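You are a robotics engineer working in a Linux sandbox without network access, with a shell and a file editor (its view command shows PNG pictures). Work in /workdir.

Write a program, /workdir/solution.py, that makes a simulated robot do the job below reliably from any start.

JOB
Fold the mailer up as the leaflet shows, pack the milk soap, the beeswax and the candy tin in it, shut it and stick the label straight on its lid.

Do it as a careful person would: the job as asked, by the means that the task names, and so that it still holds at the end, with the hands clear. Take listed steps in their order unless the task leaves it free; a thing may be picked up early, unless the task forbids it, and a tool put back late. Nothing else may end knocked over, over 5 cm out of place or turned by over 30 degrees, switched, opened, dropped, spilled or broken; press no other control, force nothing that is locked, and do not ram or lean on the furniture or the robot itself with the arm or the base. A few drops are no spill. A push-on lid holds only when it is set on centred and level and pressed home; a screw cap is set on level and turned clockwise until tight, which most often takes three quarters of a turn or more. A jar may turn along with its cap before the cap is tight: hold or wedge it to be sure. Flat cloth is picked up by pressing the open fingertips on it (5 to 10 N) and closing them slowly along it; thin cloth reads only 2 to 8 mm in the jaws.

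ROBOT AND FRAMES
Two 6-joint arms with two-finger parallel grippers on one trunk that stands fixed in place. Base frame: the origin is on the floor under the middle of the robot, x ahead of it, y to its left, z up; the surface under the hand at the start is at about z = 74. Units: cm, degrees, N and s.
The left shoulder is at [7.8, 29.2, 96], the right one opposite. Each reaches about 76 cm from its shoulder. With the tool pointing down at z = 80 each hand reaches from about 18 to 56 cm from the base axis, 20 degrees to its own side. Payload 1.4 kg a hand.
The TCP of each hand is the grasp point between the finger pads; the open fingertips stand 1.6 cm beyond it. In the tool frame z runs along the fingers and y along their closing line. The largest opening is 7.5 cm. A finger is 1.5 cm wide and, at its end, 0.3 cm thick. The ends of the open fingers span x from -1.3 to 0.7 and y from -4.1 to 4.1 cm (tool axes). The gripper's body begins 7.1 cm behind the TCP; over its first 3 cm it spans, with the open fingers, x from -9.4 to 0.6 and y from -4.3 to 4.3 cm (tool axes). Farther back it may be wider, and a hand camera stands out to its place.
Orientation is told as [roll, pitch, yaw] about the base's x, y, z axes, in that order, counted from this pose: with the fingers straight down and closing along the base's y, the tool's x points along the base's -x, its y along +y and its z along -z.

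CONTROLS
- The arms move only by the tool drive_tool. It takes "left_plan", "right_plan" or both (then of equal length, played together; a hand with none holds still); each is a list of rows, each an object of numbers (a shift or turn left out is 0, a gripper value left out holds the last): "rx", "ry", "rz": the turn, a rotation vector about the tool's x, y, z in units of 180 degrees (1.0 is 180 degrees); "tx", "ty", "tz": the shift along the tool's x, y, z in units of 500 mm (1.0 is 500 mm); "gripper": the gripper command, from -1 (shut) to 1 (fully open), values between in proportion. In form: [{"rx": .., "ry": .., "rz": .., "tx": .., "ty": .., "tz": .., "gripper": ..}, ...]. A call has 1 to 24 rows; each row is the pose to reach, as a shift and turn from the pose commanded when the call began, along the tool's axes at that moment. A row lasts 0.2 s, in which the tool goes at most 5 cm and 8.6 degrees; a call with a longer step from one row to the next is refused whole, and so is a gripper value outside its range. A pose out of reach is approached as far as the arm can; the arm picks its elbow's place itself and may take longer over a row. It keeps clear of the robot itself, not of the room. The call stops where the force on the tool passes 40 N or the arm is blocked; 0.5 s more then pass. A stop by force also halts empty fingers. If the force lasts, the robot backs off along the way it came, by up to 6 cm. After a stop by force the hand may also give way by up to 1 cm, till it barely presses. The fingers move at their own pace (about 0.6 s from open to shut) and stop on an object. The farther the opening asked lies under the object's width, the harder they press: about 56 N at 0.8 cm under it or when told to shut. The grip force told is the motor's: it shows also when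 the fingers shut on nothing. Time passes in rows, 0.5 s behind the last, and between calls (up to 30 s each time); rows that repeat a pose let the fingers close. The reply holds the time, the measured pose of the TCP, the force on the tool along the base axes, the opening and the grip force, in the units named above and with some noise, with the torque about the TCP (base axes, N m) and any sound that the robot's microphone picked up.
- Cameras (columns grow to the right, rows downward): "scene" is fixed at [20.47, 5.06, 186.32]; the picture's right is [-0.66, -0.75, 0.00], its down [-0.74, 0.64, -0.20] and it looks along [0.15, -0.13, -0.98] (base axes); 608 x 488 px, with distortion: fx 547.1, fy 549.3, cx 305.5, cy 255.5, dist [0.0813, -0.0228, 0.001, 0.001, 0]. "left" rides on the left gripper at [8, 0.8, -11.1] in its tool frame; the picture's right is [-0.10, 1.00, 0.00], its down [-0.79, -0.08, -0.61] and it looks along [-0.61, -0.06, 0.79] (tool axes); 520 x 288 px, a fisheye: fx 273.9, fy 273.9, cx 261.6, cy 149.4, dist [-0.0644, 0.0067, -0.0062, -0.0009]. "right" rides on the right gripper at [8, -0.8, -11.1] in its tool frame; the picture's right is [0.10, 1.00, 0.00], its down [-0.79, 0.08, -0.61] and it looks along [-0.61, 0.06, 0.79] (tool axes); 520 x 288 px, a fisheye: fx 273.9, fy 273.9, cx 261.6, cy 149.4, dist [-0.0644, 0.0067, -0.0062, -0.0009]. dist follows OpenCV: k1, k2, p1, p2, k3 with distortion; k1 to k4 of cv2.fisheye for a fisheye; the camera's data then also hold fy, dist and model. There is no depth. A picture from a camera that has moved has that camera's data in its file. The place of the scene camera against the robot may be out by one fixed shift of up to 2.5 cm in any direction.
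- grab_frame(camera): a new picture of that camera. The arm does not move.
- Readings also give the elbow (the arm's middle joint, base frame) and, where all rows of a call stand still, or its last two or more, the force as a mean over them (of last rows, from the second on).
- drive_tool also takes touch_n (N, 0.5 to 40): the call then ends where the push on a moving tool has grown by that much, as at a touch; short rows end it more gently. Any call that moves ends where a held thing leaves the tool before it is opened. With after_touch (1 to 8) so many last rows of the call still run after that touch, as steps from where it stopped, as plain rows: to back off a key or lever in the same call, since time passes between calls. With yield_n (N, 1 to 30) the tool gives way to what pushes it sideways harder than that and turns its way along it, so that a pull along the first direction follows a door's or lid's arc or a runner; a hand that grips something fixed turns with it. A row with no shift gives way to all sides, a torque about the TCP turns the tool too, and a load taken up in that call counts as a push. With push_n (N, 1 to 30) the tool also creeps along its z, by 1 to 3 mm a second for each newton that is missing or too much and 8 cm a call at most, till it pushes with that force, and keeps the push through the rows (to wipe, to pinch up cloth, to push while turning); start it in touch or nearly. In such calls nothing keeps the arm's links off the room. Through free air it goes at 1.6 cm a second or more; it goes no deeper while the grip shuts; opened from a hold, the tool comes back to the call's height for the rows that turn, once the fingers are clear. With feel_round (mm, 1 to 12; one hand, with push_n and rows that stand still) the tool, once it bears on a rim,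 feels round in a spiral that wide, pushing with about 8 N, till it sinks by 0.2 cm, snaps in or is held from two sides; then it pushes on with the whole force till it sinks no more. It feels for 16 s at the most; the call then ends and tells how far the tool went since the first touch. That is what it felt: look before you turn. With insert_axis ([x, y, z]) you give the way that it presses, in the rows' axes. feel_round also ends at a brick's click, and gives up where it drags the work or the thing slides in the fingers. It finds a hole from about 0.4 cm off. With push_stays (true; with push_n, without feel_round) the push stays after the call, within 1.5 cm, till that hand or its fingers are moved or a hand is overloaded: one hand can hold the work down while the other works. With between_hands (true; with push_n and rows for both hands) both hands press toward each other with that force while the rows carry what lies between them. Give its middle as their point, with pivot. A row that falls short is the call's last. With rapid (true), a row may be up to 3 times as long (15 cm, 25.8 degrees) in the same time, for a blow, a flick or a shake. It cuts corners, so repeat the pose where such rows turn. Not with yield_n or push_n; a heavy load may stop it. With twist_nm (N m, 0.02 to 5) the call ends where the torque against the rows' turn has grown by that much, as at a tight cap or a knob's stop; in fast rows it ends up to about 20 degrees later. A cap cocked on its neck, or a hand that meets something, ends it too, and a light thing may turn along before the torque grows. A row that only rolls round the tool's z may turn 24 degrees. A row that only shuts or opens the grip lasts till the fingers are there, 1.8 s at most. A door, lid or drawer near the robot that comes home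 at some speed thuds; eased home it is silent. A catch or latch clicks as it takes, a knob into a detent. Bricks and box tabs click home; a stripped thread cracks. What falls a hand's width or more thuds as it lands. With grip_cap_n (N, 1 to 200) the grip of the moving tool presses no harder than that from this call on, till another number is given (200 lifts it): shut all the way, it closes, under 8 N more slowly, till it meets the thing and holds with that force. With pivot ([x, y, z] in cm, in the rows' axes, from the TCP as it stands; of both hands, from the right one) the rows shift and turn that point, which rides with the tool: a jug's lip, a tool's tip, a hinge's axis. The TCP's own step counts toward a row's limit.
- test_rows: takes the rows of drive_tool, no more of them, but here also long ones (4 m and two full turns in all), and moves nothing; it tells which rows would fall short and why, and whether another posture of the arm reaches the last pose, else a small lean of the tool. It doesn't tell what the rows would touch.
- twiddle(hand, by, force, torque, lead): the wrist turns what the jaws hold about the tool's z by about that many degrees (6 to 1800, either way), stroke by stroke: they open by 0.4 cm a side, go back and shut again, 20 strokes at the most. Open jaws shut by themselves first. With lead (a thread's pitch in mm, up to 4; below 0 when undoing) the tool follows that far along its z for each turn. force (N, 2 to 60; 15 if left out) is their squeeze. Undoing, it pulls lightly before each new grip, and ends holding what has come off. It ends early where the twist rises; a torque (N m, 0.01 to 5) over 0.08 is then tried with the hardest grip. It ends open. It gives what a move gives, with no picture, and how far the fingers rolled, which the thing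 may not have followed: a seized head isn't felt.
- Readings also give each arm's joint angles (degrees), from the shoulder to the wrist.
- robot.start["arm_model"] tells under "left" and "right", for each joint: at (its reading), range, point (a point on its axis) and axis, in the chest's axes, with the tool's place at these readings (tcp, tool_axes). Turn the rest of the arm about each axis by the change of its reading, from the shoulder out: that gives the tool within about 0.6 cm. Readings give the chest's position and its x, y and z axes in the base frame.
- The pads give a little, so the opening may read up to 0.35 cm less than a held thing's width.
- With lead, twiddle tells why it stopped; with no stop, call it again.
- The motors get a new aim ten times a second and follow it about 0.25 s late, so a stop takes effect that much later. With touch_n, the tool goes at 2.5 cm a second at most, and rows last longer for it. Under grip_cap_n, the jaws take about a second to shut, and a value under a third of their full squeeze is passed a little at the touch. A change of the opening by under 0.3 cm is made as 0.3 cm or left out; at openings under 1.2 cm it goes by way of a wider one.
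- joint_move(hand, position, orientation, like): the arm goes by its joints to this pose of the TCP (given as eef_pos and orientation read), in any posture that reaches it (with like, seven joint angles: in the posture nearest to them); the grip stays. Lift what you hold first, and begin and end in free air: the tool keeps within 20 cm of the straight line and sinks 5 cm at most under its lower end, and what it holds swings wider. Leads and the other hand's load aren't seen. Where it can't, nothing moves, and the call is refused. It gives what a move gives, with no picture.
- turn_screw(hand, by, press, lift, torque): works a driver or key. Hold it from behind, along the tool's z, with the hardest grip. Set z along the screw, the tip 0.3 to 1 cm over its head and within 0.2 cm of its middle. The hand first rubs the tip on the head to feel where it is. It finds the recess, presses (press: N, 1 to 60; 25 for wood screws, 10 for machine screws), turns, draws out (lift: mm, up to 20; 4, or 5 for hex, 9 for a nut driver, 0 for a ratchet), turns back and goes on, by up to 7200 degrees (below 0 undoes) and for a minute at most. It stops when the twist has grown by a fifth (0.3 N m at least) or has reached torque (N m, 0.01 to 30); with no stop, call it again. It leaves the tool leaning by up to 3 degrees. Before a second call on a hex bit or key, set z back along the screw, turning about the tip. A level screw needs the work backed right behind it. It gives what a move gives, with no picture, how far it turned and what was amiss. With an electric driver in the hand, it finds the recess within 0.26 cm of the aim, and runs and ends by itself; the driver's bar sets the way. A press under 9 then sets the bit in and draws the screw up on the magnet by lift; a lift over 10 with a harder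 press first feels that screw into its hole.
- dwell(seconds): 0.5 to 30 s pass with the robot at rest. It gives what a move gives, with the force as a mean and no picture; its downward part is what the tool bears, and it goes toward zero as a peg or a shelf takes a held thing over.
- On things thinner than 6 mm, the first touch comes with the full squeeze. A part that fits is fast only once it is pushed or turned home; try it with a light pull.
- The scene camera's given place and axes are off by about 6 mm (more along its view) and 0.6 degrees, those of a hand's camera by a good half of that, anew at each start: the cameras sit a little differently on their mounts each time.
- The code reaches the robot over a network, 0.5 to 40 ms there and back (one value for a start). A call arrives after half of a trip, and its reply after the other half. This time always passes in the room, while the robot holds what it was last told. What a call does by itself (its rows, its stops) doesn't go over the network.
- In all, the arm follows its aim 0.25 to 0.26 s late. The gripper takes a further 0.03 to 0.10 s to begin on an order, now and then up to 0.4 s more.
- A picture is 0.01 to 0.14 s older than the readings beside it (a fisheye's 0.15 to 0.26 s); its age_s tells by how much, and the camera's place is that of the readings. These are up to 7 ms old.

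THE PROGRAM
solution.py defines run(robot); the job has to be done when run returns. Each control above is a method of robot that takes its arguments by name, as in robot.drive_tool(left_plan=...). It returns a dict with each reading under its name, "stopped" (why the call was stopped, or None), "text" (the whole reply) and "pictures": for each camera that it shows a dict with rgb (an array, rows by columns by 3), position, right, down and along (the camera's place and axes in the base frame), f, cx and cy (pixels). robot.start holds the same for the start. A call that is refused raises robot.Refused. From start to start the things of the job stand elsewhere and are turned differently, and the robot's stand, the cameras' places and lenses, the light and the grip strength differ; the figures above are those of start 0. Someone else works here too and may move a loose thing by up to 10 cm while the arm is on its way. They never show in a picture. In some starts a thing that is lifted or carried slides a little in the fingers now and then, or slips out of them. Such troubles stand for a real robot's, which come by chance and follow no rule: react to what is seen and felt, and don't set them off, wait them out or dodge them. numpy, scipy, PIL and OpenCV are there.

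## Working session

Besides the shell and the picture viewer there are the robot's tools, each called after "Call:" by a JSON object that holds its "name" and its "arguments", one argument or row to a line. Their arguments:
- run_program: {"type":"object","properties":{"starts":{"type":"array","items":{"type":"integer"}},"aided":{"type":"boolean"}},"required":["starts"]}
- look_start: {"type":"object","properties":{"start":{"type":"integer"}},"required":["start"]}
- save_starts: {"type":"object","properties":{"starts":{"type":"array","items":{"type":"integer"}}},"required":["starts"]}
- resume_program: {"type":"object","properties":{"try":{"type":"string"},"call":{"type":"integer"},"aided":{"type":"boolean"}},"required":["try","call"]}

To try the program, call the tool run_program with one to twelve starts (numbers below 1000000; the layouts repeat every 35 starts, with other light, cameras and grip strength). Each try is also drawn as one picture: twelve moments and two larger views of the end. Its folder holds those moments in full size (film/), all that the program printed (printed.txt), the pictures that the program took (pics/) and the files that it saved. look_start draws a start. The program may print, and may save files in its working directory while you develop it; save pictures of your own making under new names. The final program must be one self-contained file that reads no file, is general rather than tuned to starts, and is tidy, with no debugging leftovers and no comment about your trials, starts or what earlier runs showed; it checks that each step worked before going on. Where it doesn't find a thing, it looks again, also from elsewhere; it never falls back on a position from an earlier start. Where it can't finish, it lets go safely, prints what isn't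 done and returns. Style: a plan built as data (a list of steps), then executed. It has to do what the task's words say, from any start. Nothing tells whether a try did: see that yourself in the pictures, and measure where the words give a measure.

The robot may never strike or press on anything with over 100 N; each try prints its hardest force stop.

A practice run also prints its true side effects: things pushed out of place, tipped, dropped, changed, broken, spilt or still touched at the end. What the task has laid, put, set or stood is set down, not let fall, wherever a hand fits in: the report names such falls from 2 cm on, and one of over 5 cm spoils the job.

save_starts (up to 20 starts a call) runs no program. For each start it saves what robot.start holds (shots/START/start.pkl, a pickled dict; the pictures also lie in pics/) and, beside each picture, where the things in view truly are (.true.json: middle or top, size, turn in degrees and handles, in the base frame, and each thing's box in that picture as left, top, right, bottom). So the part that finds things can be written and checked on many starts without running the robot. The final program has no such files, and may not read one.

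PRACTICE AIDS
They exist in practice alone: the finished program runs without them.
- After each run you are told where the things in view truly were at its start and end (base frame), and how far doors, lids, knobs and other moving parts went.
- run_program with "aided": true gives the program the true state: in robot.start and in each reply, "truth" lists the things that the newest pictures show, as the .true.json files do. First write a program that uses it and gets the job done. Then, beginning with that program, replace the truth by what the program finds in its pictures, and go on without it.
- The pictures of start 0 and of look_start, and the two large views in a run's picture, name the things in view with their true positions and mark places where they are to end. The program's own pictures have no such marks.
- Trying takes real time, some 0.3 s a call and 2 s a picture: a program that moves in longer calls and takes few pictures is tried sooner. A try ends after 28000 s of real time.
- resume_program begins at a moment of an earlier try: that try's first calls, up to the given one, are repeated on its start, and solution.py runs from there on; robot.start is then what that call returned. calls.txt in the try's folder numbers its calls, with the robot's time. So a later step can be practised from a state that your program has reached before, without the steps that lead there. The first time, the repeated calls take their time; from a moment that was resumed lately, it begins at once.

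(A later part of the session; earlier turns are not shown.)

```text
Not done: click the left wall home; place the box for packing; pack the milk soap; pack the beeswax; pack the candy tin; place the box for closing; shut the lid with its wings and its flap inside; peel the label off; lay the label on the lid; press the label down
1519 #691 END M[46.5 -5.1  7. ] t0 back 90 front 90 Lbe 90 Lfe 90 Li 96 Lo 90 Lt 84 Rbe 90 Rfe 90 Ri 91 Ro 90 Rt 88 milk soap inM [ 3.7 53.9  1. ] yaw 21 tilt 0 beeswax inM [23.9 46.5  0.8] yaw -68 tilt 0 candy tin inM [14.8 52.3  0.9] yaw -44 tilt 0 label inM [  1.3 -29.7   7.5] yaw 0 tilt 0

start 27: the program ran to its end; ended at 1106 s after 494 calls; force stops 0; side effects: none; picture: runs/059_start27/film.png
truly, at the start (base frame, cm): mailer middle [36.0, 7.4, 74.1], turned -62.0 degrees; milk soap middle [39.5, 27.3, 75.0], turned 176.0 degrees; mailer inside top [36.4, 7.6, 74.3], turned -62.0 degrees; beeswax middle [64.3, 35.1, 74.8], turned 8.0 degrees; candy tin middle [40.9, 44.1, 74.9], turned 145.0 degrees; label middle [43.6, -36.4, 81.5], turned -56.0 degrees; mailer left wall top middle [28.3, 21.6, 74.1], turned to 0.0 degrees (shut 90.0, open 0.0); mailer left inner wall middle [26.7, 24.8, 74.1], turned to 0.0 degrees (shut 90.0, open 0.0); mailer left outer wall middle [30.0, 18.5, 74.1], turned to -0.0 degrees (shut 90.0, open 0.0); mailer left back ear middle [38.3, 21.7, 74.1], turned to 0.0 degrees (shut 90.0, open 0.0); label feeder middle [46.8, -34.3, 77.7], turned -56.0 degrees; mailer left front ear middle [22.8, 13.4, 74.1], turned to -0.0 degrees (shut 90.0, open 0.0); mailer left lid wing middle [46.5, 25.1, 74.1], turned to 0.0 degrees (shut 90.0, open 0.0); mailer back wall middle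 [43.9, 11.6, 74.1], turned to -0.0 degrees (shut 90.0, open 0.0); mailer front wall middle [28.2, 3.2, 74.1], turned to 0.0 degrees (shut 90.0, open 0.0); mailer lid middle [51.5, 15.8, 74.1], turned to -0.0 degrees (shut 90.0, open 0.0)
truly, at the end (base frame, cm): mailer inside top [45.0, -1.0, 74.3], turned -90.0 degrees; candy tin middle [44.9, -0.3, 75.2], turned 117.0 degrees; label middle [44.7, -1.3, 80.6], turned -90.0 degrees; label feeder middle [46.8, -34.3, 77.7], turned -56.0 degrees
truly, parts that move: mailer left wall top turns from 90 (shut) to 0 (open) degrees: 0 at the start, 0 to 98.4 on the way, 90.5 at the end; mailer left inner wall turns from 90 (shut) to 0 (open) degrees: 0 at the start, 0 to 110 on the way, 88.8 at the end; mailer left outer wall turns from 90 (shut) to 0 (open) degrees: -0 at the start, -0 to 90.4 on the way, 89.6 at the end; mailer left back ear turns from 90 (shut) to 0 (open) degrees: 0 at the start, -27.9 to 168.7 on the way, 89.5 at the end; mailer left front ear turns from 90 (shut) to 0 (open) degrees: -0 at the start, -27.9 to 161 on the way, 89.5 at the end; mailer left lid wing turns from 90 (shut) to 0 (open) degrees: 0 at the start, 0 to 94.5 on the way, 89.1 at the end; mailer back wall turns from 90 (shut) to 0 (open) degrees: -0 at the start, -0.1 to 146.7 on the way, 91 at the end; mailer front wall turns from 90 (shut) to 0 (open) degrees: 0 at the start, 0 to 147.1 on the way, 89.4 at the end
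Trouble in "turn the blank across the table": left hand out of reach, approached as far as the arm can: row 9 (row 9: the arm would meet the other arm; short by 0.4 cm and 1.0 degrees)
 232 #90 TROUBLE left hand out of reach, approached as far as the arm can: row 9 (row 9: the arm would meet the other arm; short by 0.4 cm and 1.0 degrees) | M[42.5  7.3 84. ] t0 
Backing off the left hand: left hand out of reach, approached as far as the arm can: row 4 (row 4: the arm would meet the other arm; short by 1.3 cm and 0.0 degrees)
Backing off the right hand: right hand out of reach, approached as far as the arm can: row 5 (row 5: the arm would meet the other arm; short by 0.7 cm and 0.0 degrees)
The label lies 0.3 cm off the middle of the lid, turned by 0 degrees.
The mailer is folded, packed, shut and labelled.
1106 #494 END M[44.7 -0.9  1. ] t0 Lw 89 lid 91 Rw 89 tuck 88 milk soap inM [ 0.6 -4.3  1.3] yaw 3 tilt 0 beeswax inM [1.4 5.2 1.1] yaw -9 tilt 0 candy tin inM [0.2 0.6 1.2] yaw -64 tilt 0 label inM [-0.  -0.4  6.6] yaw -1 tilt 2

start 28: the program ran to its end; ended at 1128 s after 508 calls; force stops 0; side effects: none; picture: runs/059_start28/film.png
truly, at the start (base frame, cm): mailer middle [38.9, -1.3, 74.1], turned -99.0 degrees; milk soap middle [42.3, 24.6, 75.0], turned -20.0 degrees; mailer inside top [39.3, -1.3, 74.3], turned -99.0 degrees; beeswax middle [56.7, 21.8, 74.8], turned -180.0 degrees; candy tin middle [59.3, 37.0, 74.9], turned -98.0 degrees; label middle [55.8, -31.3, 81.5], turned -74.0 degrees; mailer right inner wall middle [35.9, -20.8, 74.1], turned to 0.0 degrees (shut 90.0, open 0.0); mailer right wall top middle [36.5, -17.3, 74.1], turned to 0.0 degrees (shut 90.0, open 0.0); mailer right outer wall middle [37.0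, -13.7, 74.1], turned to -0.0 degrees (shut 90.0, open 0.0); label feeder middle [59.4, -30.2, 77.7], turned -74.0 degrees; mailer right front ear middle [28.5, -11.3, 74.1], turned to -0.0 degrees (shut 90.0, open 0.0); mailer right back ear middle [45.8, -14.0, 74.1], turned to 0.0 degrees (shut 90.0, open 0.0)
truly, at the end (base frame, cm): mailer inside top [44.1, -1.1, 74.3], turned -91.0 degrees; candy tin middle [43.3, 0.0, 75.2], turned -113.0 degrees; label middle [44.1, -1.2, 80.7], turned -90.0 degrees
truly, parts that move: mailer right inner wall turns from 90 (shut) to 0 (open) degrees: 0 at the start, 0 to 111 on the way, 91.3 at the end; mailer right wall top turns from 90 (shut) to 0 (open) degrees: 0 at the start, 0 to 97.8 on the way, 88.1 at the end; mailer right outer wall turns from 90 (shut) to 0 (open) degrees: -0 at the start, -0 to 90.4 on the way, 89.6 at the end; mailer right front ear turns from 90 (shut) to 0 (open) degrees: -0 at the start, -27.4 to 160.9 on the way, 89.5 at the end; mailer right back ear turns from 90 (shut) to 0 (open) degrees: 0 at the start, -27.9 to 151.4 on the way, 89.5 at the end; mailer left inner wall turns from 90 (shut) to 0 (open) degrees: 0 at the start, 0 to 110.9 on the way, 87.8 at the end; mailer left wall top turns from 90 (shut) to 0 (open) degrees: 0 at the start, 0 to 98.2 on the way, 91.6 at the end; mailer left outer wall turns from 90 (shut) to 0 (open) degrees: -0 at the start, -0 to 90.5 on the way, 89.6 at the end
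Trouble in "turn the blank across the table": right hand out of reach, approached as far as the arm can: row 3 (row 3: the arm would meet the other arm; short by 1.9 cm and 5.0 degrees)
 154 #68 TROUBLE right hand out of reach, approached as far as the arm can: row 3 (row 3: the arm would meet the other arm; short by 1.9 cm and 5.0 degrees) | M[38.9 -1.3 -9. ] t0 
Backing off the right hand: right hand out of reach, approached as far as the arm can: row 2 (row 2: the arm would meet the other arm; short by 1.7 cm and 0.0 degrees)
Trouble in "pack the beeswax": the beeswax has moved
 860 #374 TROUBLE the beeswax has moved | M[43.6 -0.6  0. ] t0 
The label lies 0.6 cm off the middle of the lid, turned by 0 degrees.
The mailer is folded, packed, shut and labelled.
1128 #508 END M[43.9 -1.  -1. ] t0 Lw 89 lid 92 Rw 89 tuck 88 milk soap inM [ 0.8 -4.7  1.3] yaw 4 tilt 0 beeswax inM [0.1 5.9 1.1] yaw -6 tilt 0 candy tin inM [-0.6  1.   1.2] yaw 68 tilt 0 label inM [ 0.2 -0.2  6.7] yaw 1 tilt 2

start 29: the program ran to its end; ended at 1081 s after 492 calls; force stops 0; side effects: none; picture: runs/059_start29/film.png
truly, at the start (base frame, cm): mailer middle [41.2, -16.3, 74.1], turned -102.0 degrees; milk soap middle [45.4, 18.4, 75.0], turned -10.0 degrees; mailer inside top [41.5, -16.3, 74.3], turned -102.0 degrees; beeswax middle [63.7, 27.2, 74.8], turned -67.0 degrees; candy tin middle [33.7, 4.1, 74.9], turned -5.0 degrees; label middle [65.3, -43.2, 81.5], turned -109.0 degrees; mailer front wall middle [32.5, -14.5, 74.1], turned to 0.0 degrees (shut 90.0, open 0.0); mailer right front ear middle [30.2, -25.7, 74.1], turned to -0.0 degrees (shut 90.0, open 0.0); mailer left front ear middle [34.9, -3.2, 74.1], turned to -0.0 degrees (shut 90.0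, open 0.0); mailer right outer wall middle [38.6, -28.6, 74.1], turned to -0.0 degrees (shut 90.0, open 0.0); mailer right wall top middle [37.9, -32.1, 74.1], turned to 0.0 degrees (shut 90.0, open 0.0); mailer left outer wall middle [43.7, -3.9, 74.1], turned to -0.0 degrees (shut 90.0, open 0.0); mailer right inner wall middle [37.2, -35.6, 74.1], turned to 0.0 degrees (shut 90.0, open 0.0); mailer back wall middle [49.9, -18.1, 74.1], turned to -0.0 degrees (shut 90.0, open 0.0); mailer right back ear middle [47.4, -29.3, 74.1], turned to 0.0 degrees (shut 90.0, open 0.0); mailer left wall top middle [44.4, -0.4, 74.1], turned to 0.0 degrees (shut 90.0, open 0.0)
truly, at the end (base frame, cm): mailer inside top [43.8, -1.5, 74.3], turned -92.0 degrees; candy tin middle [43.3, -0.8, 75.2], turned 43.0 degrees; label middle [44.0, -1.7, 80.7], turned -91.0 degrees
truly, parts that move: mailer front wall turns from 90 (shut) to 0 (open) degrees: 0 at the start, 0 to 147.1 on the way, 89.4 at the end; mailer right front ear turns from 90 (shut) to 0 (open) degrees: -0 at the start, -27.9 to 160.8 on the way, 89.5 at the end; mailer left front ear turns from 90 (shut) to 0 (open) degrees: -0 at the start, -27.9 to 160.3 on the way, 89.5 at the end; mailer right outer wall turns from 90 (shut) to 0 (open) degrees: -0 at the start, -0 to 90.4 on the way, 89.6 at the end; mailer right wall top turns from 90 (shut) to 0 (open) degrees: 0 at the start, 0 to 92.2 on the way, 88.3 at the end; mailer left outer wall turns from 90 (shut) to 0 (open) degrees: -0 at the start, -0 to 90.4 on the way, 89.6 at the end; mailer right inner wall turns from 90 (shut) to 0 (open) degrees: 0 at the start, 0 to 111.3 on the way, 91.1 at the end; mailer back wall turns from 90 (shut) to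 0 (open) degrees: -0 at the start, -0.1 to 147 on the way, 90.9 at the end
The label lies 0.7 cm off the middle of the lid, turned by 1 degrees.
The mailer is folded, packed, shut and labelled.
1081 #492 END M[43.7 -1.4 -2. ] t0 Lw 89 lid 92 Rw 89 tuck 88 milk soap inM [ 0.7 -4.4  1.3] yaw 2 tilt 0 beeswax inM [0.5 5.1 1.1] yaw -5 tilt 0 candy tin inM [-0.4  0.6  1.2] yaw 45 tilt 0 label inM [ 0.3 -0.3  6.7] yaw 1 tilt 2

start 30: the program ran to its end; ended at 1086 s after 508 calls; force stops 0; side effects: none; picture: runs/059_start30/film.png
truly, at the start (base frame, cm): mailer middle [47.2, -13.2, 74.1], turned -58.0 degrees; milk soap middle [38.9, 33.7, 75.0], turned -74.0 degrees; mailer inside top [47.5, -13.0, 74.3], turned -58.0 degrees; beeswax middle [60.7, 25.8, 74.8], turned 170.0 degrees; candy tin middle [39.2, 16.7, 74.9], turned 3.0 degrees; label middle [66.6, -45.6, 81.5], turned -88.0 degrees; mailer left inner wall middle [36.8, 3.5, 74.1], turned to 0.0 degrees (shut 90.0, open 0.0); mailer left wall top middle [38.6, 0.5, 74.1], turned to 0.0 degrees (shut 90.0, open 0.0); mailer left outer wall middle [40.5, -2.5, 74.1], turned to -0.0 degrees (shut 90.0, open 0.0); mailer left back ear middle [48.6, 1.1, 74.1], turned to 0.0 degrees (shut 90.0, open 0.0); mailer left front ear middle [33.7, -8.1, 74.1], turned to -0.0 degrees (shut 90.0, open 0.0); mailer left lid wing middle [56.6, 5.1, 74.1], turned to 0.0 degrees (shut 90.0, open 0.0); mailer right front ear middle [45.7, -27.6, 74.1], turned to -0.0 degrees (shut 90.0, open 0.0); mailer front wall middle [39.6, -17.9, 74.1], turned to 0.0 degrees (shut 90.0, open 0.0); mailer back wall middle [54.7, -8.6, 74.1], turned to -0.0 degrees (shut 90.0, open 0.0); mailer lid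 middle [62.2, -4.0, 74.1], turned to -0.0 degrees (shut 90.0, open 0.0)
truly, at the end (base frame, cm): mailer inside top [44.5, -3.6, 74.3], turned -97.0 degrees; candy tin middle [44.5, -3.3, 75.2], turned 37.0 degrees; label middle [44.5, -3.7, 80.6], turned -98.0 degrees; mailer right wall top middle [42.9, -12.5, 80.7], turned to 88.4 degrees (shut 90.0, open 0.0); mailer right outer wall middle [42.9, -12.9, 77.4], turned to 89.6 degrees (shut 90.0, open 0.0)
truly, parts that move: mailer left inner wall turns from 90 (shut) to 0 (open) degrees: 0 at the start, 0 to 110.8 on the way, 87.8 at the end; mailer left wall top turns from 90 (shut) to 0 (open) degrees: 0 at the start, 0 to 98.3 on the way, 91.6 at the end; mailer left outer wall turns from 90 (shut) to 0 (open) degrees: -0 at the start, -0 to 90.4 on the way, 89.6 at the end; mailer left back ear turns from 90 (shut) to 0 (open) degrees: 0 at the start, -27.6 to 165.1 on the way, 89.5 at the end; mailer left front ear turns from 90 (shut) to 0 (open) degrees: -0 at the start, -26.2 to 160.5 on the way, 89.5 at the end; mailer left lid wing turns from 90 (shut) to 0 (open) degrees: 0 at the start, -0.1 to 95.3 on the way, 89.1 at the end; mailer right front ear turns from 90 (shut) to 0 (open) degrees: -0 at the start, -26.2 to 161.8 on the way, 89.5 at the end; mailer front wall turns from 90 (shut) to 0 (open) degrees: 0 at the start, 0 to 146 on the way, 89.4 at the end
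Trouble in "turn the blank across the table": the left hand is 0.0 cm open
  98 #42 TROUBLE the left hand is 0.0 cm open | M[ 47.2 -13.2  32. ] t0 
Trouble in "pack the candy tin": the left hand is 0.0 cm open
 848 #393 TROUBLE the left hand is 0.0 cm open | M[44.  -3.3 -6. ] t0 
The label lies 0.4 cm off the middle of the lid, turned by 0 degrees.
The mailer is folded, packed, shut and labelled.
1086 #508 END M[44.2 -3.6 -7. ] t0 Lw 89 lid 92 Rw 89 tuck 88 milk soap inM [ 0.9 -5.   1.3] yaw 1 tilt 0 beeswax inM [0.5 5.2 1.1] yaw -6 tilt 0 candy tin inM [0.3 0.3 1.2] yaw 44 tilt 0 label inM [ 0.3 -0.1  6.6] yaw -1 tilt 2

start 31: the program ran to its end; ended at 1062 s after 488 calls; force stops 0; side effects: none; picture: runs/059_start31/film.png
truly, at the start (base frame, cm): mailer middle [44.3, -6.5, 74.1], turned -72.0 degrees; milk soap middle [59.2, 17.5, 75.0], turned -5.0 degrees; mailer inside top [44.7, -6.4, 74.3], turned -72.0 degrees; beeswax middle [56.4, 28.8, 74.8], turned 32.0 degrees; candy tin middle [67.9, 19.4, 74.9], turned -112.0 degrees; label middle [55.6, -50.6, 81.5], turned -66.0 degrees; mailer front wall middle [35.9, -9.3, 74.1], turned to 0.0 degrees (shut 90.0, open 0.0); mailer right front ear middle [39.5, -20.2, 74.1], turned to -0.0 degrees (shut 90.0, open 0.0); mailer left front ear middle [32.4, 1.7, 74.1], turned to -0.0 degrees (shut 90.0, open 0.0); mailer right outer wall middle [48.2, -18.5, 74.1], turned to -0.0 degrees (shut 90.0, open 0.0); mailer right wall top middle [49.3, -21.9, 74.1], turned to 0.0 degrees (shut 90.0, open 0.0); mailer right inner wall middle [50.4, -25.3, 74.1], turned to 0.0 degrees (shut 90.0, open 0.0); mailer left outer wall middle [40.5, 5.4, 74.1], turned to -0.0 degrees (shut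 90.0, open 0.0); mailer left wall top middle [39.3, 8.9, 74.1], turned to 0.0 degrees (shut 90.0, open 0.0); mailer back wall middle [52.8, -3.8, 74.1], turned to -0.0 degrees (shut 90.0, open 0.0); mailer right back ear middle [56.2, -14.8, 74.1], turned to 0.0 degrees (shut 90.0, open 0.0)
truly, at the end (base frame, cm): mailer inside top [45.4, -2.8, 74.3], turned -96.0 degrees; candy tin middle [45.5, -2.0, 75.2], turned -108.0 degrees; label middle [45.4, -3.7, 80.6], turned -97.0 degrees; label feeder middle [59.1, -49.0, 77.7], turned -66.0 degrees; mailer right wall top middle [44.1, -11.8, 80.7], turned to 88.9 degrees (shut 90.0, open 0.0)
truly, parts that move: mailer front wall turns from 90 (shut) to 0 (open) degrees: 0 at the start, 0 to 147 on the way, 89.4 at the end; mailer right front ear turns from 90 (shut) to 0 (open) degrees: -0 at the start, -27.9 to 160.9 on the way, 89.5 at the end; mailer left front ear turns from 90 (shut) to 0 (open) degrees: -0 at the start, -27.9 to 159.9 on the way, 89.5 at the end; mailer right outer wall turns from 90 (shut) to 0 (open) degrees: -0 at the start, -0 to 90.4 on the way, 89.6 at the end; mailer right wall top turns from 90 (shut) to 0 (open) degrees: 0 at the start, 0 to 97.8 on the way, 88.9 at the end; mailer right inner wall turns from 90 (shut) to 0 (open) degrees: 0 at the start, 0 to 110.8 on the way, 90.4 at the end; mailer left outer wall turns from 90 (shut) to 0 (open) degrees: -0 at the start, -0 to 90.4 on the way, 89.6 at the end; mailer left wall top turns from 90 (shut) to 0 (open) degrees: 0 at the start, 0 to 98.3 on the way, 92.3 at the end
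Trouble in "turn the blank across the table": the left hand is 0.0 cm open
 156 #69 TROUBLE the left hand is 0.0 cm open | M[44.3 -6.5 18. ] t0 
The label lies 1.0 cm off the middle of the lid, turned by 2 degrees.
The mailer is folded, packed, shut and labelled.
1062 #488 END M[45.1 -2.8 -6. ] t0 Lw 89 lid 92 Rw 89 tuck 88 milk soap inM [ 1.4 -4.6  1.3] yaw 5 tilt 0 beeswax inM [0.3 5.8 1.1] yaw -7 tilt 0 candy tin inM [0.3 0.8 1.2] yaw 78 tilt 0 label inM [ 0.4 -0.9  6.6] yaw -1 tilt 2

start 32: the program ran to its end; ended at 1212 s after 579 calls; force stops 0; side effects: none; picture: runs/059_start32/film.png
truly, at the start (base frame, cm): mailer middle [43.9, 5.0, 74.1], turned -112.0 degrees; milk soap middle [54.3, 36.5, 75.0], turned -141.0 degrees; mailer inside top [44.3, 4.9, 74.3], turned -112.0 degrees; beeswax middle [66.1, 26.0, 74.8], turned -40.0 degrees; candy tin middle [38.6, 27.5, 74.9], turned 54.0 degrees; label middle [45.3, -37.6, 81.5], turned -84.0 degrees; mailer right wall top middle [37.9, -10.0, 74.1], turned to 0.0 degrees (shut 90.0, open 0.0); mailer right inner wall middle [36.6, -13.3, 74.1], turned to 0.0 degrees (shut 90.0, open 0.0); mailer right front ear middle [31.5, -2.5, 74.1], turned to -0.0 degrees (shut 90.0, open 0.0); mailer right outer wall middle [39.3, -6.7, 74.1], turned to -0.0 degrees (shut 90.0, open 0.0); mailer left front ear middle [40.0, 18.9, 74.1], turned to -0.0 degrees (shut 90.0, open 0.0); mailer front wall middle [35.6, 8.3, 74.1], turned to 0.0 degrees (shut 90.0, open 0.0); mailer right back ear middle [47.8, -8.9, 74.1], turned to 0.0 degrees (shut 90.0, open 0.0); mailer left outer wall middle [48.5, 16.7, 74.1], turned to -0.0 degrees (shut 90.0, open 0.0); mailer left wall top middle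 [49.8, 20.1, 74.1], turned to 0.0 degrees (shut 90.0, open 0.0); mailer left inner wall middle [51.1, 23.3, 74.1], turned to 0.0 degrees (shut 90.0, open 0.0)
truly, at the end (base frame, cm): mailer middle [44.0, 1.2, 74.1], turned -86.0 degrees; milk soap middle [45.0, -3.5, 75.3], turned -173.0 degrees; mailer inside top [44.4, 1.3, 74.3], turned -86.0 degrees; beeswax middle [44.3, 6.9, 75.1], turned -2.0 degrees; candy tin middle [44.0, 2.0, 75.2], turned 83.0 degrees; label middle [44.3, 0.9, 80.6], turned -87.0 degrees; label feeder middle [49.1, -37.2, 77.7], turned -84.0 degrees; mailer left wall top middle [43.3, 10.2, 80.6], turned to 91.9 degrees (shut 90.0, open 0.0)
truly, parts that move: mailer right wall top turns from 90 (shut) to 0 (open) degrees: 0 at the start, 0 to 97.9 on the way, 88.8 at the end; mailer right inner wall turns from 90 (shut) to 0 (open) degrees: 0 at the start, 0 to 110.9 on the way, 90.6 at the end; mailer right front ear turns from 90 (shut) to 0 (open) degrees: -0 at the start, -24.2 to 162.3 on the way, 89.5 at the end; mailer right outer wall turns from 90 (shut) to 0 (open) degrees: -0 at the start, -0 to 90.4 on the way, 89.6 at the end; mailer left front ear turns from 90 (shut) to 0 (open) degrees: -0 at the start, -24.2 to 160.8 on the way, 89.5 at the end; mailer front wall turns from 90 (shut) to 0 (open) degrees: 0 at the start, 0 to 145.3 on the way, 89.4 at the end; mailer right back ear turns from 90 (shut) to 0 (open) degrees: 0 at the start, -27.9 to 153.1 on the way, 89.5 at the end; mailer left outer wall turns from 90 (shut) to 0 (open) degrees: -0 at the start, -0 to 90.4 on the way, 89.6 at the end
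Trouble in "pack the candy tin": the beeswax is nowhere to be seen
 930 #427 TROUBLE the beeswax is nowhere to be seen | M[44.3  1.8  6. ] t0 
Trouble in "pack the candy tin": the beeswax is nowhere to be seen
 978 #462 TROUBLE the beeswax is nowhere to be seen | M[44.3  1.8  6. ] t0 
The label lies 0.4 cm off the middle of the lid, turned by 2 degrees.
The mailer is folded, packed, shut and labelled.
1212 #579 END M[44.   1.2  4. ] t0 Lw 89 lid 92 Rw 89 tuck 88 milk soap inM [ 0.7 -4.8  1.3] yaw 3 tilt 0 beeswax inM [0.7 5.7 1.1] yaw -6 tilt 0 candy tin inM [0.1 0.8 1.2] yaw 79 tilt 0 label inM [ 0.3 -0.3  6.6] yaw -1 tilt 2

start 33: the program ran to its end; ended at 1131 s after 492 calls; force stops 0; side effects: none; picture: runs/059_start33/film.png
truly, at the start (base frame, cm): mailer middle [27.4, 7.1, 74.1], turned -86.0 degrees; milk soap middle [53.8, 32.0, 75.0], turned -179.0 degrees; mailer inside top [27.8, 7.2, 74.3], turned -86.0 degrees; beeswax middle [47.2, 56.8, 74.8], turned 162.0 degrees; candy tin middle [25.2, 41.3, 74.9], turned 108.0 degrees; label middle [46.3, -30.2, 81.5], turned -103.0 degrees; mailer front wall middle [18.6, 6.4, 74.1], turned to 0.0 degrees (shut 90.0, open 0.0); mailer right outer wall middle [28.4, -5.4, 74.1], turned to -0.0 degrees (shut 90.0, open 0.0); mailer back wall middle [36.3, 7.8, 74.1], turned to -0.0 degrees (shut 90.0, open 0.0); mailer right front ear middle [19.6, -5.0, 74.1], turned to -0.0 degrees (shut 90.0, open 0.0); mailer right back ear middle [37.1, -3.7, 74.1], turned to 0.0 degrees (shut 90.0, open 0.0); mailer right wall top middle [28.7, -9.0, 74.1], turned to 0.0 degrees (shut 90.0, open 0.0); mailer left inner wall middle [25.9, 26.8, 74.1], turned to 0.0 degrees (shut 90.0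, open 0.0); mailer left wall top middle [26.2, 23.3, 74.1], turned to 0.0 degrees (shut 90.0, open 0.0); mailer left outer wall middle [26.5, 19.7, 74.1], turned to -0.0 degrees (shut 90.0, open 0.0); mailer right inner wall middle [29.0, -12.5, 74.1], turned to 0.0 degrees (shut 90.0, open 0.0)
truly, at the end (base frame, cm): mailer inside top [44.0, -0.6, 74.3], turned -91.0 degrees; candy tin middle [43.6, 0.4, 75.2], turned 14.0 degrees; label middle [44.0, -0.6, 80.6], turned -91.0 degrees; label feeder middle [50.0, -31.0, 77.7], turned -103.0 degrees
truly, parts that move: mailer front wall turns from 90 (shut) to 0 (open) degrees: 0 at the start, 0 to 145.3 on the way, 89.4 at the end; mailer right outer wall turns from 90 (shut) to 0 (open) degrees: -0 at the start, -0 to 90.4 on the way, 89.6 at the end; mailer back wall turns from 90 (shut) to 0 (open) degrees: -0 at the start, -0 to 147.3 on the way, 90.9 at the end; mailer right front ear turns from 90 (shut) to 0 (open) degrees: -0 at the start, -24.3 to 161 on the way, 89.5 at the end; mailer right back ear turns from 90 (shut) to 0 (open) degrees: 0 at the start, -28.5 to 150.8 on the way, 89.5 at the end; mailer right wall top turns from 90 (shut) to 0 (open) degrees: 0 at the start, 0 to 97.9 on the way, 87.2 at the end; mailer left inner wall turns from 90 (shut) to 0 (open) degrees: 0 at the start, 0 to 111.3 on the way, 87.8 at the end; mailer left wall top turns from 90 (shut) to 0 (open) degrees: 0 at the start, 0 to 98.3 on the way, 91.6 at the end
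The label lies 0.6 cm off the middle of the lid, turned by 0 degrees.
The mailer is folded, packed, shut and labelled.
1131 #492 END M[43.6 -0.5 -1. ] t0 Lw 89 lid 92 Rw 89 tuck 88 milk soap inM [ 0.5 -4.7  1.3] yaw 4 tilt 0 beeswax inM [-0.1  6.   1.1] yaw -6 tilt 0 candy tin inM [-0.   0.9  1.2] yaw 15 tilt 0 label inM [ 0.4 -0.1  6.6] yaw 0 tilt 2

start 34: the program ran to its end; ended at 1124 s after 499 calls; force stops 0; side effects: none; picture: runs/059_start34/film.png
truly, at the start (base frame, cm): mailer middle [37.4, 9.6, 74.1], turned -93.0 degrees; milk soap middle [51.8, 32.6, 75.0], turned 175.0 degrees; mailer inside top [37.8, 9.6, 74.3], turned -93.0 degrees; beeswax middle [42.2, 41.9, 74.8], turned 39.0 degrees; candy tin middle [30.6, 37.2, 74.9], turned 81.0 degrees; label middle [58.9, -19.0, 81.5], turned -105.0 degrees; mailer right front ear middle [28.0, -1.4, 74.1], turned to -0.0 degrees (shut 90.0, open 0.0); mailer right outer wall middle [36.7, -3.0, 74.1], turned to -0.0 degrees (shut 90.0, open 0.0); mailer front wall middle [28.6, 10.1, 74.1], turned to 0.0 degrees (shut 90.0, open 0.0); mailer right wall top middle [36.5, -6.6, 74.1], turned to 0.0 degrees (shut 90.0, open 0.0); mailer right inner wall middle [36.3, -10.1, 74.1], turned to 0.0 degrees (shut 90.0, open 0.0); mailer right back ear middle [45.5, -2.4, 74.1], turned to 0.0 degrees (shut 90.0, open 0.0); mailer back wall middle [46.3, 9.1, 74.1], turned to -0.0 degrees (shut 90.0, open 0.0); mailer left front ear middle [29.3, 21.6, 74.1], turned to -0.0 degrees (shut 90.0, open 0.0); mailer left outer wall middle [38.1, 22.2, 74.1], turned to -0.0 degrees (shut 90.0, open 0.0); mailer right lid wing middle [54.5, -2.0, 74.1], turned to 0.0 degrees (shut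 90.0, open 0.0)
truly, at the end (base frame, cm): mailer inside top [44.0, -2.4, 74.3], turned -91.0 degrees; candy tin middle [43.8, -1.3, 75.2], turned 11.0 degrees; label middle [43.8, -2.5, 80.7], turned -92.0 degrees
truly, parts that move: mailer right front ear turns from 90 (shut) to 0 (open) degrees: -0 at the start, -25.5 to 160.5 on the way, 89.5 at the end; mailer right outer wall turns from 90 (shut) to 0 (open) degrees: -0 at the start, -0 to 90.4 on the way, 89.6 at the end; mailer front wall turns from 90 (shut) to 0 (open) degrees: 0 at the start, 0 to 145.7 on the way, 89.4 at the end; mailer right wall top turns from 90 (shut) to 0 (open) degrees: 0 at the start, 0 to 97.8 on the way, 89 at the end; mailer right inner wall turns from 90 (shut) to 0 (open) degrees: 0 at the start, 0 to 111.4 on the way, 90.4 at the end; mailer right back ear turns from 90 (shut) to 0 (open) degrees: 0 at the start, -28 to 153.9 on the way, 89.5 at the end; mailer back wall turns from 90 (shut) to 0 (open) degrees: -0 at the start, -0 to 147.2 on the way, 90.9 at the end; mailer left front ear turns from 90 (shut) to 0 (open) degrees: -0 at the start, -25.5 to 159.7 on the way, 89.5 at the end
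Trouble in "turn the blank across the table": the left hand is 0.0 cm open
 109 #41 TROUBLE the left hand is 0.0 cm open | M[37.4  9.6 -3. ] t0 
The label lies 0.4 cm off the middle of the lid, turned by 2 degrees.
The mailer is folded, packed, shut and labelled.
1124 #499 END M[43.7 -2.3 -2. ] t0 Lw 89 lid 92 Rw 89 tuck 88 milk soap inM [ 0.4 -4.6  1.3] yaw 2 tilt 0 beeswax inM [0.3 5.9 1.1] yaw -6 tilt 0 candy tin inM [0.1 1.  1.2] yaw 13 tilt 0 label inM [ 0.1 -0.2  6.7] yaw 0 tilt 2

start 7: the program ran to its end; ended at 1075 s after 488 calls; force stops 0; side effects: none; picture: runs/059_start7/film.png
truly, at the start (base frame, cm): mailer middle [32.6, -16.4, 74.1], turned -74.0 degrees; milk soap middle [27.4, 38.8, 75.0], turned 65.0 degrees; mailer inside top [33.0, -16.3, 74.3], turned -74.0 degrees; beeswax middle [44.6, 17.9, 74.8], turned -10.0 degrees; candy tin middle [48.9, 36.4, 74.9], turned -165.0 degrees; label middle [57.2, -38.5, 81.5], turned -92.0 degrees; mailer left outer wall middle [29.2, -4.3, 74.1], turned to -0.0 degrees (shut 90.0, open 0.0); mailer left back ear middle [37.9, -3.0, 74.1], turned to 0.0 degrees (shut 90.0, open 0.0); mailer left wall top middle [28.2, -0.9, 74.1], turned to 0.0 degrees (shut 90.0, open 0.0); mailer back wall middle [41.2, -14.0, 74.1], turned to -0.0 degrees (shut 90.0, open 0.0); mailer left front ear middle [21.0, -7.8, 74.1], turned to -0.0 degrees (shut 90.0, open 0.0); mailer front wall middle [24.1, -18.9, 74.1], turned to 0.0 degrees (shut 90.0, open 0.0); mailer left inner wall middle [27.2, 2.5, 74.1], turned to 0.0 degrees (shut 90.0, open 0.0); mailer left lid wing middle [46.7, -1.4, 74.1], turned to 0.0 degrees (shut 90.0, open 0.0); mailer lid middle [49.6, -11.6, 74.1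], turned to -0.0 degrees (shut 90.0, open 0.0); mailer right outer wall middle [36.1, -28.5, 74.1], turned to -0.0 degrees (shut 90.0, open 0.0)
truly, at the end (base frame, cm): mailer inside top [45.4, -2.0, 74.3], turned -91.0 degrees; candy tin middle [44.6, -1.0, 75.2], turned -173.0 degrees; label middle [45.8, -2.2, 80.7], turned -92.0 degrees
truly, parts that move: mailer left outer wall turns from 90 (shut) to 0 (open) degrees: -0 at the start, -0 to 90.4 on the way, 89.6 at the end; mailer left back ear turns from 90 (shut) to 0 (open) degrees: 0 at the start, -27.9 to 165.1 on the way, 89.5 at the end; mailer left wall top turns from 90 (shut) to 0 (open) degrees: 0 at the start, 0 to 98.2 on the way, 90.4 at the end; mailer back wall turns from 90 (shut) to 0 (open) degrees: -0 at the start, -0 to 146.9 on the way, 91 at the end; mailer left front ear turns from 90 (shut) to 0 (open) degrees: -0 at the start, -25.4 to 160.7 on the way, 89.5 at the end; mailer front wall turns from 90 (shut) to 0 (open) degrees: 0 at the start, 0 to 145.7 on the way, 89.3 at the end; mailer left inner wall turns from 90 (shut) to 0 (open) degrees: 0 at the start, 0 to 111.1 on the way, 89.7 at the end; mailer left lid wing turns from 90 (shut) to 0 (open) degrees: 0 at the start, -0.4 to 94.2 on the way, 88.3 at the end
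The label lies 1.0 cm off the middle of the lid, turned by 0 degrees.
The mailer is folded, packed, shut and labelled.
1075 #488 END M[45.3 -1.9 -2. ] t0 Lw 88 lid 92 Rw 89 tuck 88 milk soap inM [ 0.2 -4.9  1.3] yaw 3 tilt 0 beeswax inM [0.1 5.8 1.1] yaw -6 tilt 0 candy tin inM [-0.7  0.9  1.2] yaw 9 tilt 0 label inM [ 0.5 -0.3  6.7] yaw 0 tilt 2
```

```bash
cd /workdir
grep -n "HEARD\|TROUBLE\|STEP\|LOOK" runs/059_start26/trace.txt | sed -n '20,90p' | cut -c1-200
```

```text
161: 459 #191 STEP 6 fold the back wall up
170: 484 #201  LOOK [47.3  6.3 91.8] back 80 | d [ 0.1  1.1 -0.2] M[47.2  5.2 92. ] t0 back 85 front 17 Lbe -13 Rbe -13
171: 484 #201 STEP 7 fold the front wall up
188: 535 #220  LOOK [47.3  6.3 91.9] back 78 front 87 | d [ 0.2  1.  -0.1] M[47.1  5.3 92. ] t0 back 82 front 86 Lbe -13 Lfe -12 Rbe -13 Rfe -12
189: 535 #220 STEP 8 place the mailer for its right side
195: 554 #227  LOOK [44.1  9.6 -6. ] back 80 | d [ 0.2  1.1 -0. ] M[43.9  8.5 -6. ] t1 back 80 front 89 Lbe -13 Lfe -12 Rbe -13 Rfe -12
196: 554 #227 STEP 9 stand the back wall upright
197: 554 #227 STEP 10 fold the right ears in
208: 586 #240  LOOK [44.1 10.  -5.8] back 70 Rbe 82 Rfe 85 | d [0.2 1.1 0.2] M[43.9  8.9 -6. ] t0 back 69 front 90 Lbe -13 Lfe -12 Rbe 86 Rfe 91
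209: 586 #240 STEP 11 stand the back wall upright
215: 600 #246  LOOK [44.1 10.  -5.9] back 87 | d [0.2 1.1 0.1] M[43.9  8.9 -6. ] t0 back 86 front 90 Lbe -13 Lfe -12 Rbe 86 Rfe 91
216: 600 #246 STEP 12 lift the right wall
226: 625 #256  LOOK [44.1 10.  -5.9] back 86 Ro 46 | d [0.2 1.1 0.1] M[43.9  8.9 -6. ] t0 back 85 front 90 Lbe -13 Lfe -12 Rbe 86 Rfe 91 Ro 44
227: 625 #256 STEP 13 roll the right wall over the ears
258: 691 #287  LOOK [44.1 10.  -5.8] back 86 Ro 90 | d [0.2 1.1 0.2] M[43.9  8.9 -6. ] t0 back 86 front 90 Lbe -13 Lfe -12 Rbe 90 Rfe 90 Ri 109 Ro 90 Rt 69
259: 691 #287 STEP 14 click the right wall home
264: 700 #292  LOOK [44.1 10.  -5.7] back 86 Ro 90 | d [0.2 1.1 0.3] M[43.9  8.9 -6. ] t0 back 85 front 90 Lbe -13 Lfe -12 Rbe 90 Rfe 90 Ri 109 Ro 90 Rt 69
271: 721 #302  LOOK [44.  10.  -5.7] back 86 Ro 90 | d [0.1 1.1 0.3] M[43.9  8.9 -6. ] t0 back 85 front 90 Lbe -13 Lfe -12 Rbe 90 Rfe 90 Ri 109 Ro 90 Rt 70
272: 721 #302 TROUBLE the right wall did not click | M[43.9  8.9 -6. ] t0 back 85 front 90 Lbe -13 Lfe -12 Rbe 90 Rfe 90 Ri 109 Ro 90 Rt 70
274: 725 #307  LOOK [44.  10.  -5.7] back 86 Ro 90 | d [0.1 1.1 0.3] M[43.9  8.9 -6. ] t0 back 85 front 90 Lbe -13 Lfe -12 Rbe 90 Rfe 90 Ri 109 Ro 90 Rt 70
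280: 733 #311 STEP 13 roll the right wall over the ears
281: 733 #311 STEP 14 click the right wall home
282: 733 #312  LOOK [44.  10.  -5.7] back 86 Ro 90 | d [0.1 1.1 0.3] M[43.9  8.9 -6. ] t0 back 85 front 90 Lbe -13 Lfe -12 Rbe 90 Rfe 90 Ri 109 Ro 90 Rt 70
287: 743 #317 HEARD click, click
298: 774 #330  LOOK [44.  10.  -5.4] back 89 Ro 90 | d [ 0.2  1.1 -0.4] M[43.8  8.9 -5. ] t0 back 88 front 90 Lbe -13 Lfe -12 Rbe 90 Rfe 90 Ri 91 Ro 90 Rt 88
299: 774 #330 STEP 15 place the mailer for its left side
305: 789 #337  LOOK [47.9 -4.3  6. ] back 89 | d [0.2 1.1 0. ] M[47.7 -5.4  6. ] t0 back 88 front 90 Lbe -13 Lfe -12 Rbe 90 Rfe 90 Ri 91 Ro 90 Rt 88
306: 789 #337 STEP 16 fold the left ears in
317: 822 #350  LOOK [47.9 -4.3  6.3] back 89 Lbe 85 Lfe 85 | d [0.2 1.1 0.3] M[47.7 -5.4  6. ] t0 back 88 front 90 Lbe 94 Lfe 91 Rbe 90 Rfe 90 Ri 91 Ro 90 Rt 88
318: 822 #350 STEP 17 lift the left wall
328: 847 #360  LOOK [47.9 -4.3  6.1] back 89 Lo 45 | d [0.2 1.1 0.1] M[47.7 -5.4  6. ] t0 back 88 front 90 Lbe 94 Lfe 91 Lo 44 Rbe 90 Rfe 90 Ri 91 Ro 90 Rt 88
329: 847 #360 STEP 18 roll the left wall over the ears
347: 880 #378 HEARD click, click
352: 890 #382  LOOK [47.9 -4.3  6.1] back 90 Lo 76 | d [0.1 1.1 0.1] M[47.8 -5.4  6. ] t0 back 89 front 90 Lbe 90 Lfe 90 Li 100 Lo 90 Lt 80 Rbe 90 Rfe 90 Ri 91 Ro 90 Rt 88
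353: 890 #382 TROUBLE the left outer stands at only 76 degrees | M[47.8 -5.4  6. ] t0 back 89 front 90 Lbe 90 Lfe 90 Li 100 Lo 90 Lt 80 Rbe 90 Rfe 90 Ri 91 Ro 90 Rt 88
358: 902 #390  LOOK [47.9 -4.3  6. ] back 90 Lo 75 | d [ 0.1  1.1 -0. ] M[47.8 -5.4  6. ] t0 back 89 front 90 Lbe 90 Lfe 90 Li 100 Lo 90 Lt 80 Rbe 90 Rfe 90 Ri 91 Ro 90 Rt 88
364: 910 #394 STEP 17 lift the left wall
365: 910 #394 STEP 18 roll the left wall over the ears
383: 951 #414  LOOK [47.7 -4.2  6.5] back 90 Lo 89 | d [0.2 1.2 0.5] M[47.5 -5.4  6. ] t0 back 89 front 90 Lbe 90 Lfe 90 Li 99 Lo 90 Lt 80 Rbe 90 Rfe 90 Ri 91 Ro 90 Rt 88
384: 951 #414 STEP 19 click the left wall home
389: 960 #419  LOOK [47.7 -4.3  6.4] back 90 Lo 76 | d [0.2 1.1 0.4] M[47.5 -5.4  6. ] t0 back 89 front 90 Lbe 90 Lfe 90 Li 99 Lo 90 Lt 80 Rbe 90 Rfe 90 Ri 91 Ro 90 Rt 88
396: 980 #429  LOOK [47.7 -4.3  6.4] back 90 Lo 76 | d [0.2 1.1 0.4] M[47.5 -5.4  6. ] t0 back 89 front 90 Lbe 90 Lfe 90 Li 90 Lo 90 Lt 89 Rbe 90 Rfe 90 Ri 91 Ro 90 Rt 88
397: 980 #429 TROUBLE the left wall did not click | M[47.5 -5.4  6. ] t0 back 89 front 90 Lbe 90 Lfe 90 Li 90 Lo 90 Lt 89 Rbe 90 Rfe 90 Ri 91 Ro 90 Rt 88
399: 985 #434  LOOK [47.7 -4.3  6.4] back 90 Lo 76 | d [0.2 1.1 0.4] M[47.5 -5.4  6. ] t0 back 89 front 90 Lbe 90 Lfe 90 Li 90 Lo 90 Lt 89 Rbe 90 Rfe 90 Ri 91 Ro 90 Rt 88
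405: 994 #438 STEP 18 roll the left wall over the ears
438:1070 #473  LOOK [47.6 -4.2  6.7] back 90 Lo 76 | d [ 0.1  1.1 -0.3] M[47.5 -5.3  7. ] t0 back 90 front 90 Lbe 90 Lfe 90 Li 96 Lo 90 Lt 84 Rbe 90 Rfe 90 Ri 91 Ro 90 Rt 88
439:1070 #473 TROUBLE the left outer stands at only 76 degrees | M[47.5 -5.3  7. ] t0 back 90 front 90 Lbe 90 Lfe 90 Li 96 Lo 90 Lt 84 Rbe 90 Rfe 90 Ri 91 Ro 90 Rt 88
444:1082 #481  LOOK [47.6 -4.2  6.6] back 90 Lo 76 | d [ 0.1  1.1 -0.4] M[47.5 -5.3  7. ] t0 back 90 front 90 Lbe 90 Lfe 90 Li 96 Lo 90 Lt 84 Rbe 90 Rfe 90 Ri 91 Ro 90 Rt 88
450:1090 #485 STEP 17 lift the left wall
451:1090 #485 STEP 18 roll the left wall over the ears
484:1168 #520  LOOK [47.7 -4.1  6.9] back 90 Lo 90 | d [ 0.2  1.2 -0.1] M[47.5 -5.3  7. ] t0 back 90 front 90 Lbe 90 Lfe 90 Li 96 Lo 90 Lt 84 Rbe 90 Rfe 90 Ri 91 Ro 90 Rt 88
485:1168 #520 STEP 19 click the left wall home
490:1177 #525  LOOK [47.7 -4.1  6.8] back 90 Lo 75 | d [ 0.2  1.2 -0.2] M[47.5 -5.3  7. ] t0 back 90 front 90 Lbe 90 Lfe 90 Li 96 Lo 90 Lt 84 Rbe 90 Rfe 90 Ri 91 Ro 90 Rt 88
516:1239 #553  LOOK [47.4 -4.3  6.3] back 90 Lo 76 | d [0.2 1.1 0.3] M[47.2 -5.4  6. ] t0 back 90 front 90 Lbe 90 Lfe 90 Li 91 Lo 90 Lt 89 Rbe 90 Rfe 90 Ri 91 Ro 90 Rt 88
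517:1239 #553 TROUBLE the left wall did not click | M[47.2 -5.4  6. ] t0 back 90 front 90 Lbe 90 Lfe 90 Li 91 Lo 90 Lt 89 Rbe 90 Rfe 90 Ri 91 Ro 90 Rt 88
519:1243 #558  LOOK [47.4 -4.3  6.3] back 90 Lo 76 | d [0.2 1.1 0.3] M[47.2 -5.4  6. ] t0 back 90 front 90 Lbe 90 Lfe 90 Li 91 Lo 90 Lt 89 Rbe 90 Rfe 90 Ri 91 Ro 90 Rt 88
525:1251 #562 STEP 18 roll the left wall over the ears
558:1328 #597  LOOK [47.4 -4.2  6.5] back 90 Lo 90 | d [0.1 1.1 0.5] M[47.3 -5.3  6. ] t0 back 90 front 90 Lbe 90 Lfe 90 Li 96 Lo 90 Lt 84 Rbe 90 Rfe 90 Ri 91 Ro 90 Rt 88
559:1328 #597 STEP 19 click the left wall home
564:1337 #602  LOOK [47.4 -4.2  6.4] back 90 Lo 76 | d [0.1 1.1 0.4] M[47.3 -5.3  6. ] t0 back 90 front 90 Lbe 90 Lfe 90 Li 96 Lo 90 Lt 84 Rbe 90 Rfe 90 Ri 91 Ro 90 Rt 88
590:1401 #630  LOOK [47.1 -4.3  6.2] back 90 Lo 76 | d [0.2 1.1 0.2] M[46.9 -5.4  6. ] t0 back 90 front 90 Lbe 90 Lfe 90 Li 91 Lo 90 Lt 88 Rbe 90 Rfe 90 Ri 91 Ro 90 Rt 88
591:1401 #630 TROUBLE the left wall did not click | M[46.9 -5.4  6. ] t0 back 90 front 90 Lbe 90 Lfe 90 Li 91 Lo 90 Lt 88 Rbe 90 Rfe 90 Ri 91 Ro 90 Rt 88
593:1404 #635  LOOK [47.  -4.3  6.3] back 90 Lo 76 | d [0.1 1.1 0.3] M[46.9 -5.4  6. ] t0 back 90 front 90 Lbe 90 Lfe 90 Li 91 Lo 90 Lt 88 Rbe 90 Rfe 90 Ri 91 Ro 90 Rt 88
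599:1412 #639 STEP 18 roll the left wall over the ears
632:1488 #674  LOOK [47.  -4.2  6.5] back 90 Lo 90 | d [0.1 1.2 0.5] M[46.9 -5.4  6. ] t0 back 90 front 90 Lbe 90 Lfe 90 Li 96 Lo 90 Lt 84 Rbe 90 Rfe 90 Ri 91 Ro 90 Rt 88
633:1488 #674 STEP 19 click the left wall home
638:1498 #679  LOOK [47.  -4.3  6.7] back 90 Lo 76 | d [ 0.2  1.1 -0.3] M[46.8 -5.4  7. ] t0 back 90 front 90 Lbe 90 Lfe 90 Li 96 Lo 90 Lt 84 Rbe 90 Rfe 90 Ri 91 Ro 90 Rt 88
645:1511 #685 TROUBLE stopped in row 3 (left hand): the force on the tool passed its limit at 40 N (the readings are from after the stop); the commanded pose is now the measured one | M[46.6 -5.   6. 
```

```bash
cd /workdir; python3 - <<'E'
import glob,re,collections
R=collections.defaultdict(list)
for f in sorted(glob.glob('runs/05[239]_start*/trace.txt'))+sorted(glob.glob('runs/049_start*/trace.txt')):
    step=None
    for l in open(f):
        m=re.search(r'STEP (\d+) (.*)',l)
        if m: step=m[2]
        if ' LOOK ' in l and '|' in l:
            a,b=l.split('|',1)
            seen=dict(re.findall(r'([A-Za-z]+) (-?\d+)',a.split(']')[-1])); true=dict(re.findall(r'([A-Za-z]+) (-?\d+)',b.split(']')[-1]))
            for k in seen:
                if 'true' and f[5:8] in('053','059') or k in('Ro','Lo'):
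                    R[(step[:28],k)].append((int(seen[k]),int(true.get(k,90 if 'shut' in step or 'pack' in step or 'closing' in step or 'label' in step else 0)),f[5:8]+'_'+f.split('start')[1].split('/')[0]))
for k,v in R.items():
    d=[a-b for a,b,_ in v]
    print(k,len(v),'seen %d..%d true %d..%d err %d..%d'%(min(x[0] for x in v),max(x[0] for x in v),min(x[1] for x in v),max(x[1] for x in v),min(d),max(d)), sorted(set(x for x in v if abs(x[0]-x[1])>9))[:8])
print(sorted(set((a,b) for k,v in R.items() if k[1] in('Ro','Lo') and 'lift' not in k[0] for a,b,_ in v if b<85)))
E
```

```text
('lift the right wall', 'Ro') 52 seen 3..46 true 0..44 err -15..7 [(5, 20, '049_8'), (26, 41, '049_1')]
('roll the right wall over the', 'Ro') 72 seen -15..100 true 14..90 err -38..29 [(-15, 14, '049_0'), (-13, 14, '049_0'), (-3, 20, '049_8'), (3, 41, '049_1'), (6, 20, '049_8'), (24, 41, '049_1'), (76, 47, '049_1'), (100, 90, '059_32')]
('click the right wall home', 'Ro') 70 seen 85..93 true 90..90 err -5..3 []
('lift the left wall', 'Lo') 32 seen 43..46 true 42..44 err 0..2 []
('roll the left wall over the ', 'Lo') 42 seen 58..92 true 64..90 err -15..2 [(75, 90, '059_26'), (76, 90, '059_26')]
('click the left wall home', 'Lo') 70 seen 75..91 true 90..90 err -15..1 [(75, 90, '059_26'), (76, 90, '059_26'), (80, 90, '053_4')]
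('lift the front wall', 'front') 24 seen 16..23 true 21..24 err -7..2 []
('lift the back wall', 'back') 24 seen 51..52 true 50..51 err 0..2 []
('fold the back wall up', 'back') 24 seen 80..86 true 84..86 err -5..1 []
('fold the front wall up', 'back') 30 seen 78..84 true 80..82 err -4..3 []
('fold the front wall up', 'front') 30 seen 22..87 true 25..86 err -11..1 [(75, 85, '053_8'), (75, 86, '053_11')]
('place the mailer for its rig', 'back') 23 seen 69..81 true 78..81 err -9..1 []
('fold the right ears in', 'back') 23 seen 67..71 true 68..71 err -2..1 []
('fold the right ears in', 'Rbe') 23 seen 81..87 true 83..87 err -5..2 []
('fold the right ears in', 'Rfe') 23 seen 85..85 true 90..92 err -7..-5 []
('stand the back wall upright', 'back') 27 seen 83..88 true 84..86 err -1..2 []
('lift the right wall', 'back') 23 seen 84..87 true 83..86 err 0..2 []
('roll the right wall over the', 'back') 23 seen 86..89 true 86..88 err 0..1 []
('click the right wall home', 'back') 52 seen 86..89 true 85..88 err 0..1 []
('fold the left ears in', 'back') 23 seen 68..89 true 88..89 err -20..1 [(68, 88, '053_11'), (77, 88, '053_9')]
('fold the left ears in', 'Lbe') 23 seen 85..89 true 91..96 err -11..-4 [(85, 95, '053_3'), (85, 95, '059_27'), (85, 95, '059_32'), (85, 96, '053_4')]
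('fold the left ears in', 'Lfe') 23 seen 85..85 true 90..92 err -7..-5 []
('lift the left wall', 'back') 23 seen 73..89 true 88..89 err -15..1 [(73, 88, '053_11')]
('roll the left wall over the ', 'back') 30 seen 75..90 true 89..90 err -14..1 [(75, 89, '053_11')]
('click the left wall home', 'back') 54 seen 79..90 true 89..90 err -10..1 [(79, 89, '053_9')]
('place the box for packing', 'back') 22 seen 89..91 true 89..90 err -1..2 []
('pack the milk soap', 'back') 23 seen 88..90 true 89..90 err -2..1 []
('pack the beeswax', 'back') 25 seen 88..90 true 89..90 err -2..0 []
('pack the candy tin', 'back') 25 seen 88..90 true 89..90 err -2..0 []
('fold the wings in', 'Lw') 69 seen 49..70 true 50..68 err -4..9 []
('fold the wings in', 'lid') 69 seen 15..25 true 16..19 err -3..8 []
('fold the wings in', 'Rw') 69 seen 47..92 true 47..79 err -2..42 [(82, 53, '053_6'), (85, 52, '053_10'), (86, 52, '053_2'), (88, 52, '053_2'), (88, 54, '053_2'), (89, 53, '053_8'), (90, 53, '053_8'), (91, 50, '053_3')]
('fold the wings in', 'tuck') 35 seen -14..34 true 0..0 err -14..34 [(-14, 0, '053_6'), (-12, 0, '053_6'), (-10, 0, '053_6'), (10, 0, '053_1'), (10, 0, '053_5'), (12, 0, '053_11'), (13, 0, '053_1'), (15, 0, '053_0')]
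('place the mailer for its lef', 'back') 17 seen 68..89 true 88..88 err -20..1 [(68, 88, '053_11')]
('shut the lid with its wings ', 'Lw') 11 seen 64..90 true 88..89 err -25..2 [(64, 89, '059_30'), (75, 89, '059_25')]
('shut the lid with its wings ', 'lid') 11 seen 81..97 true 91..92 err -10..6 [(81, 91, '059_32')]
('shut the lid with its wings ', 'Rw') 11 seen 61..90 true 89..89 err -28..1 [(61, 89, '059_34'), (65, 89, '059_33'), (77, 89, '059_24')]
('shut the lid with its wings ', 'tuck') 11 seen 87..94 true 88..88 err -1..6 []
('lift the back wall', 'front') 2 seen 13..19 true 18..18 err -5..1 []
('lift the front wall', 'back') 1 seen 3..3 true 0..0 err 3..3 []
[(-15, 14), (-13, 14), (-3, 20), (3, 41), (6, 20), (24, 41), (46, 47), (47, 47), (48, 47), (48, 51), (49, 47), (49, 50), (49, 51), (50, 51), (51, 48), (51, 51), (52, 51), (53, 51), (54, 51), (55, 50), (55, 51), (55, 52), (56, 50), (56, 52), (58, 64), (64, 64), (70, 72), (72, 72), (76, 47)]
```

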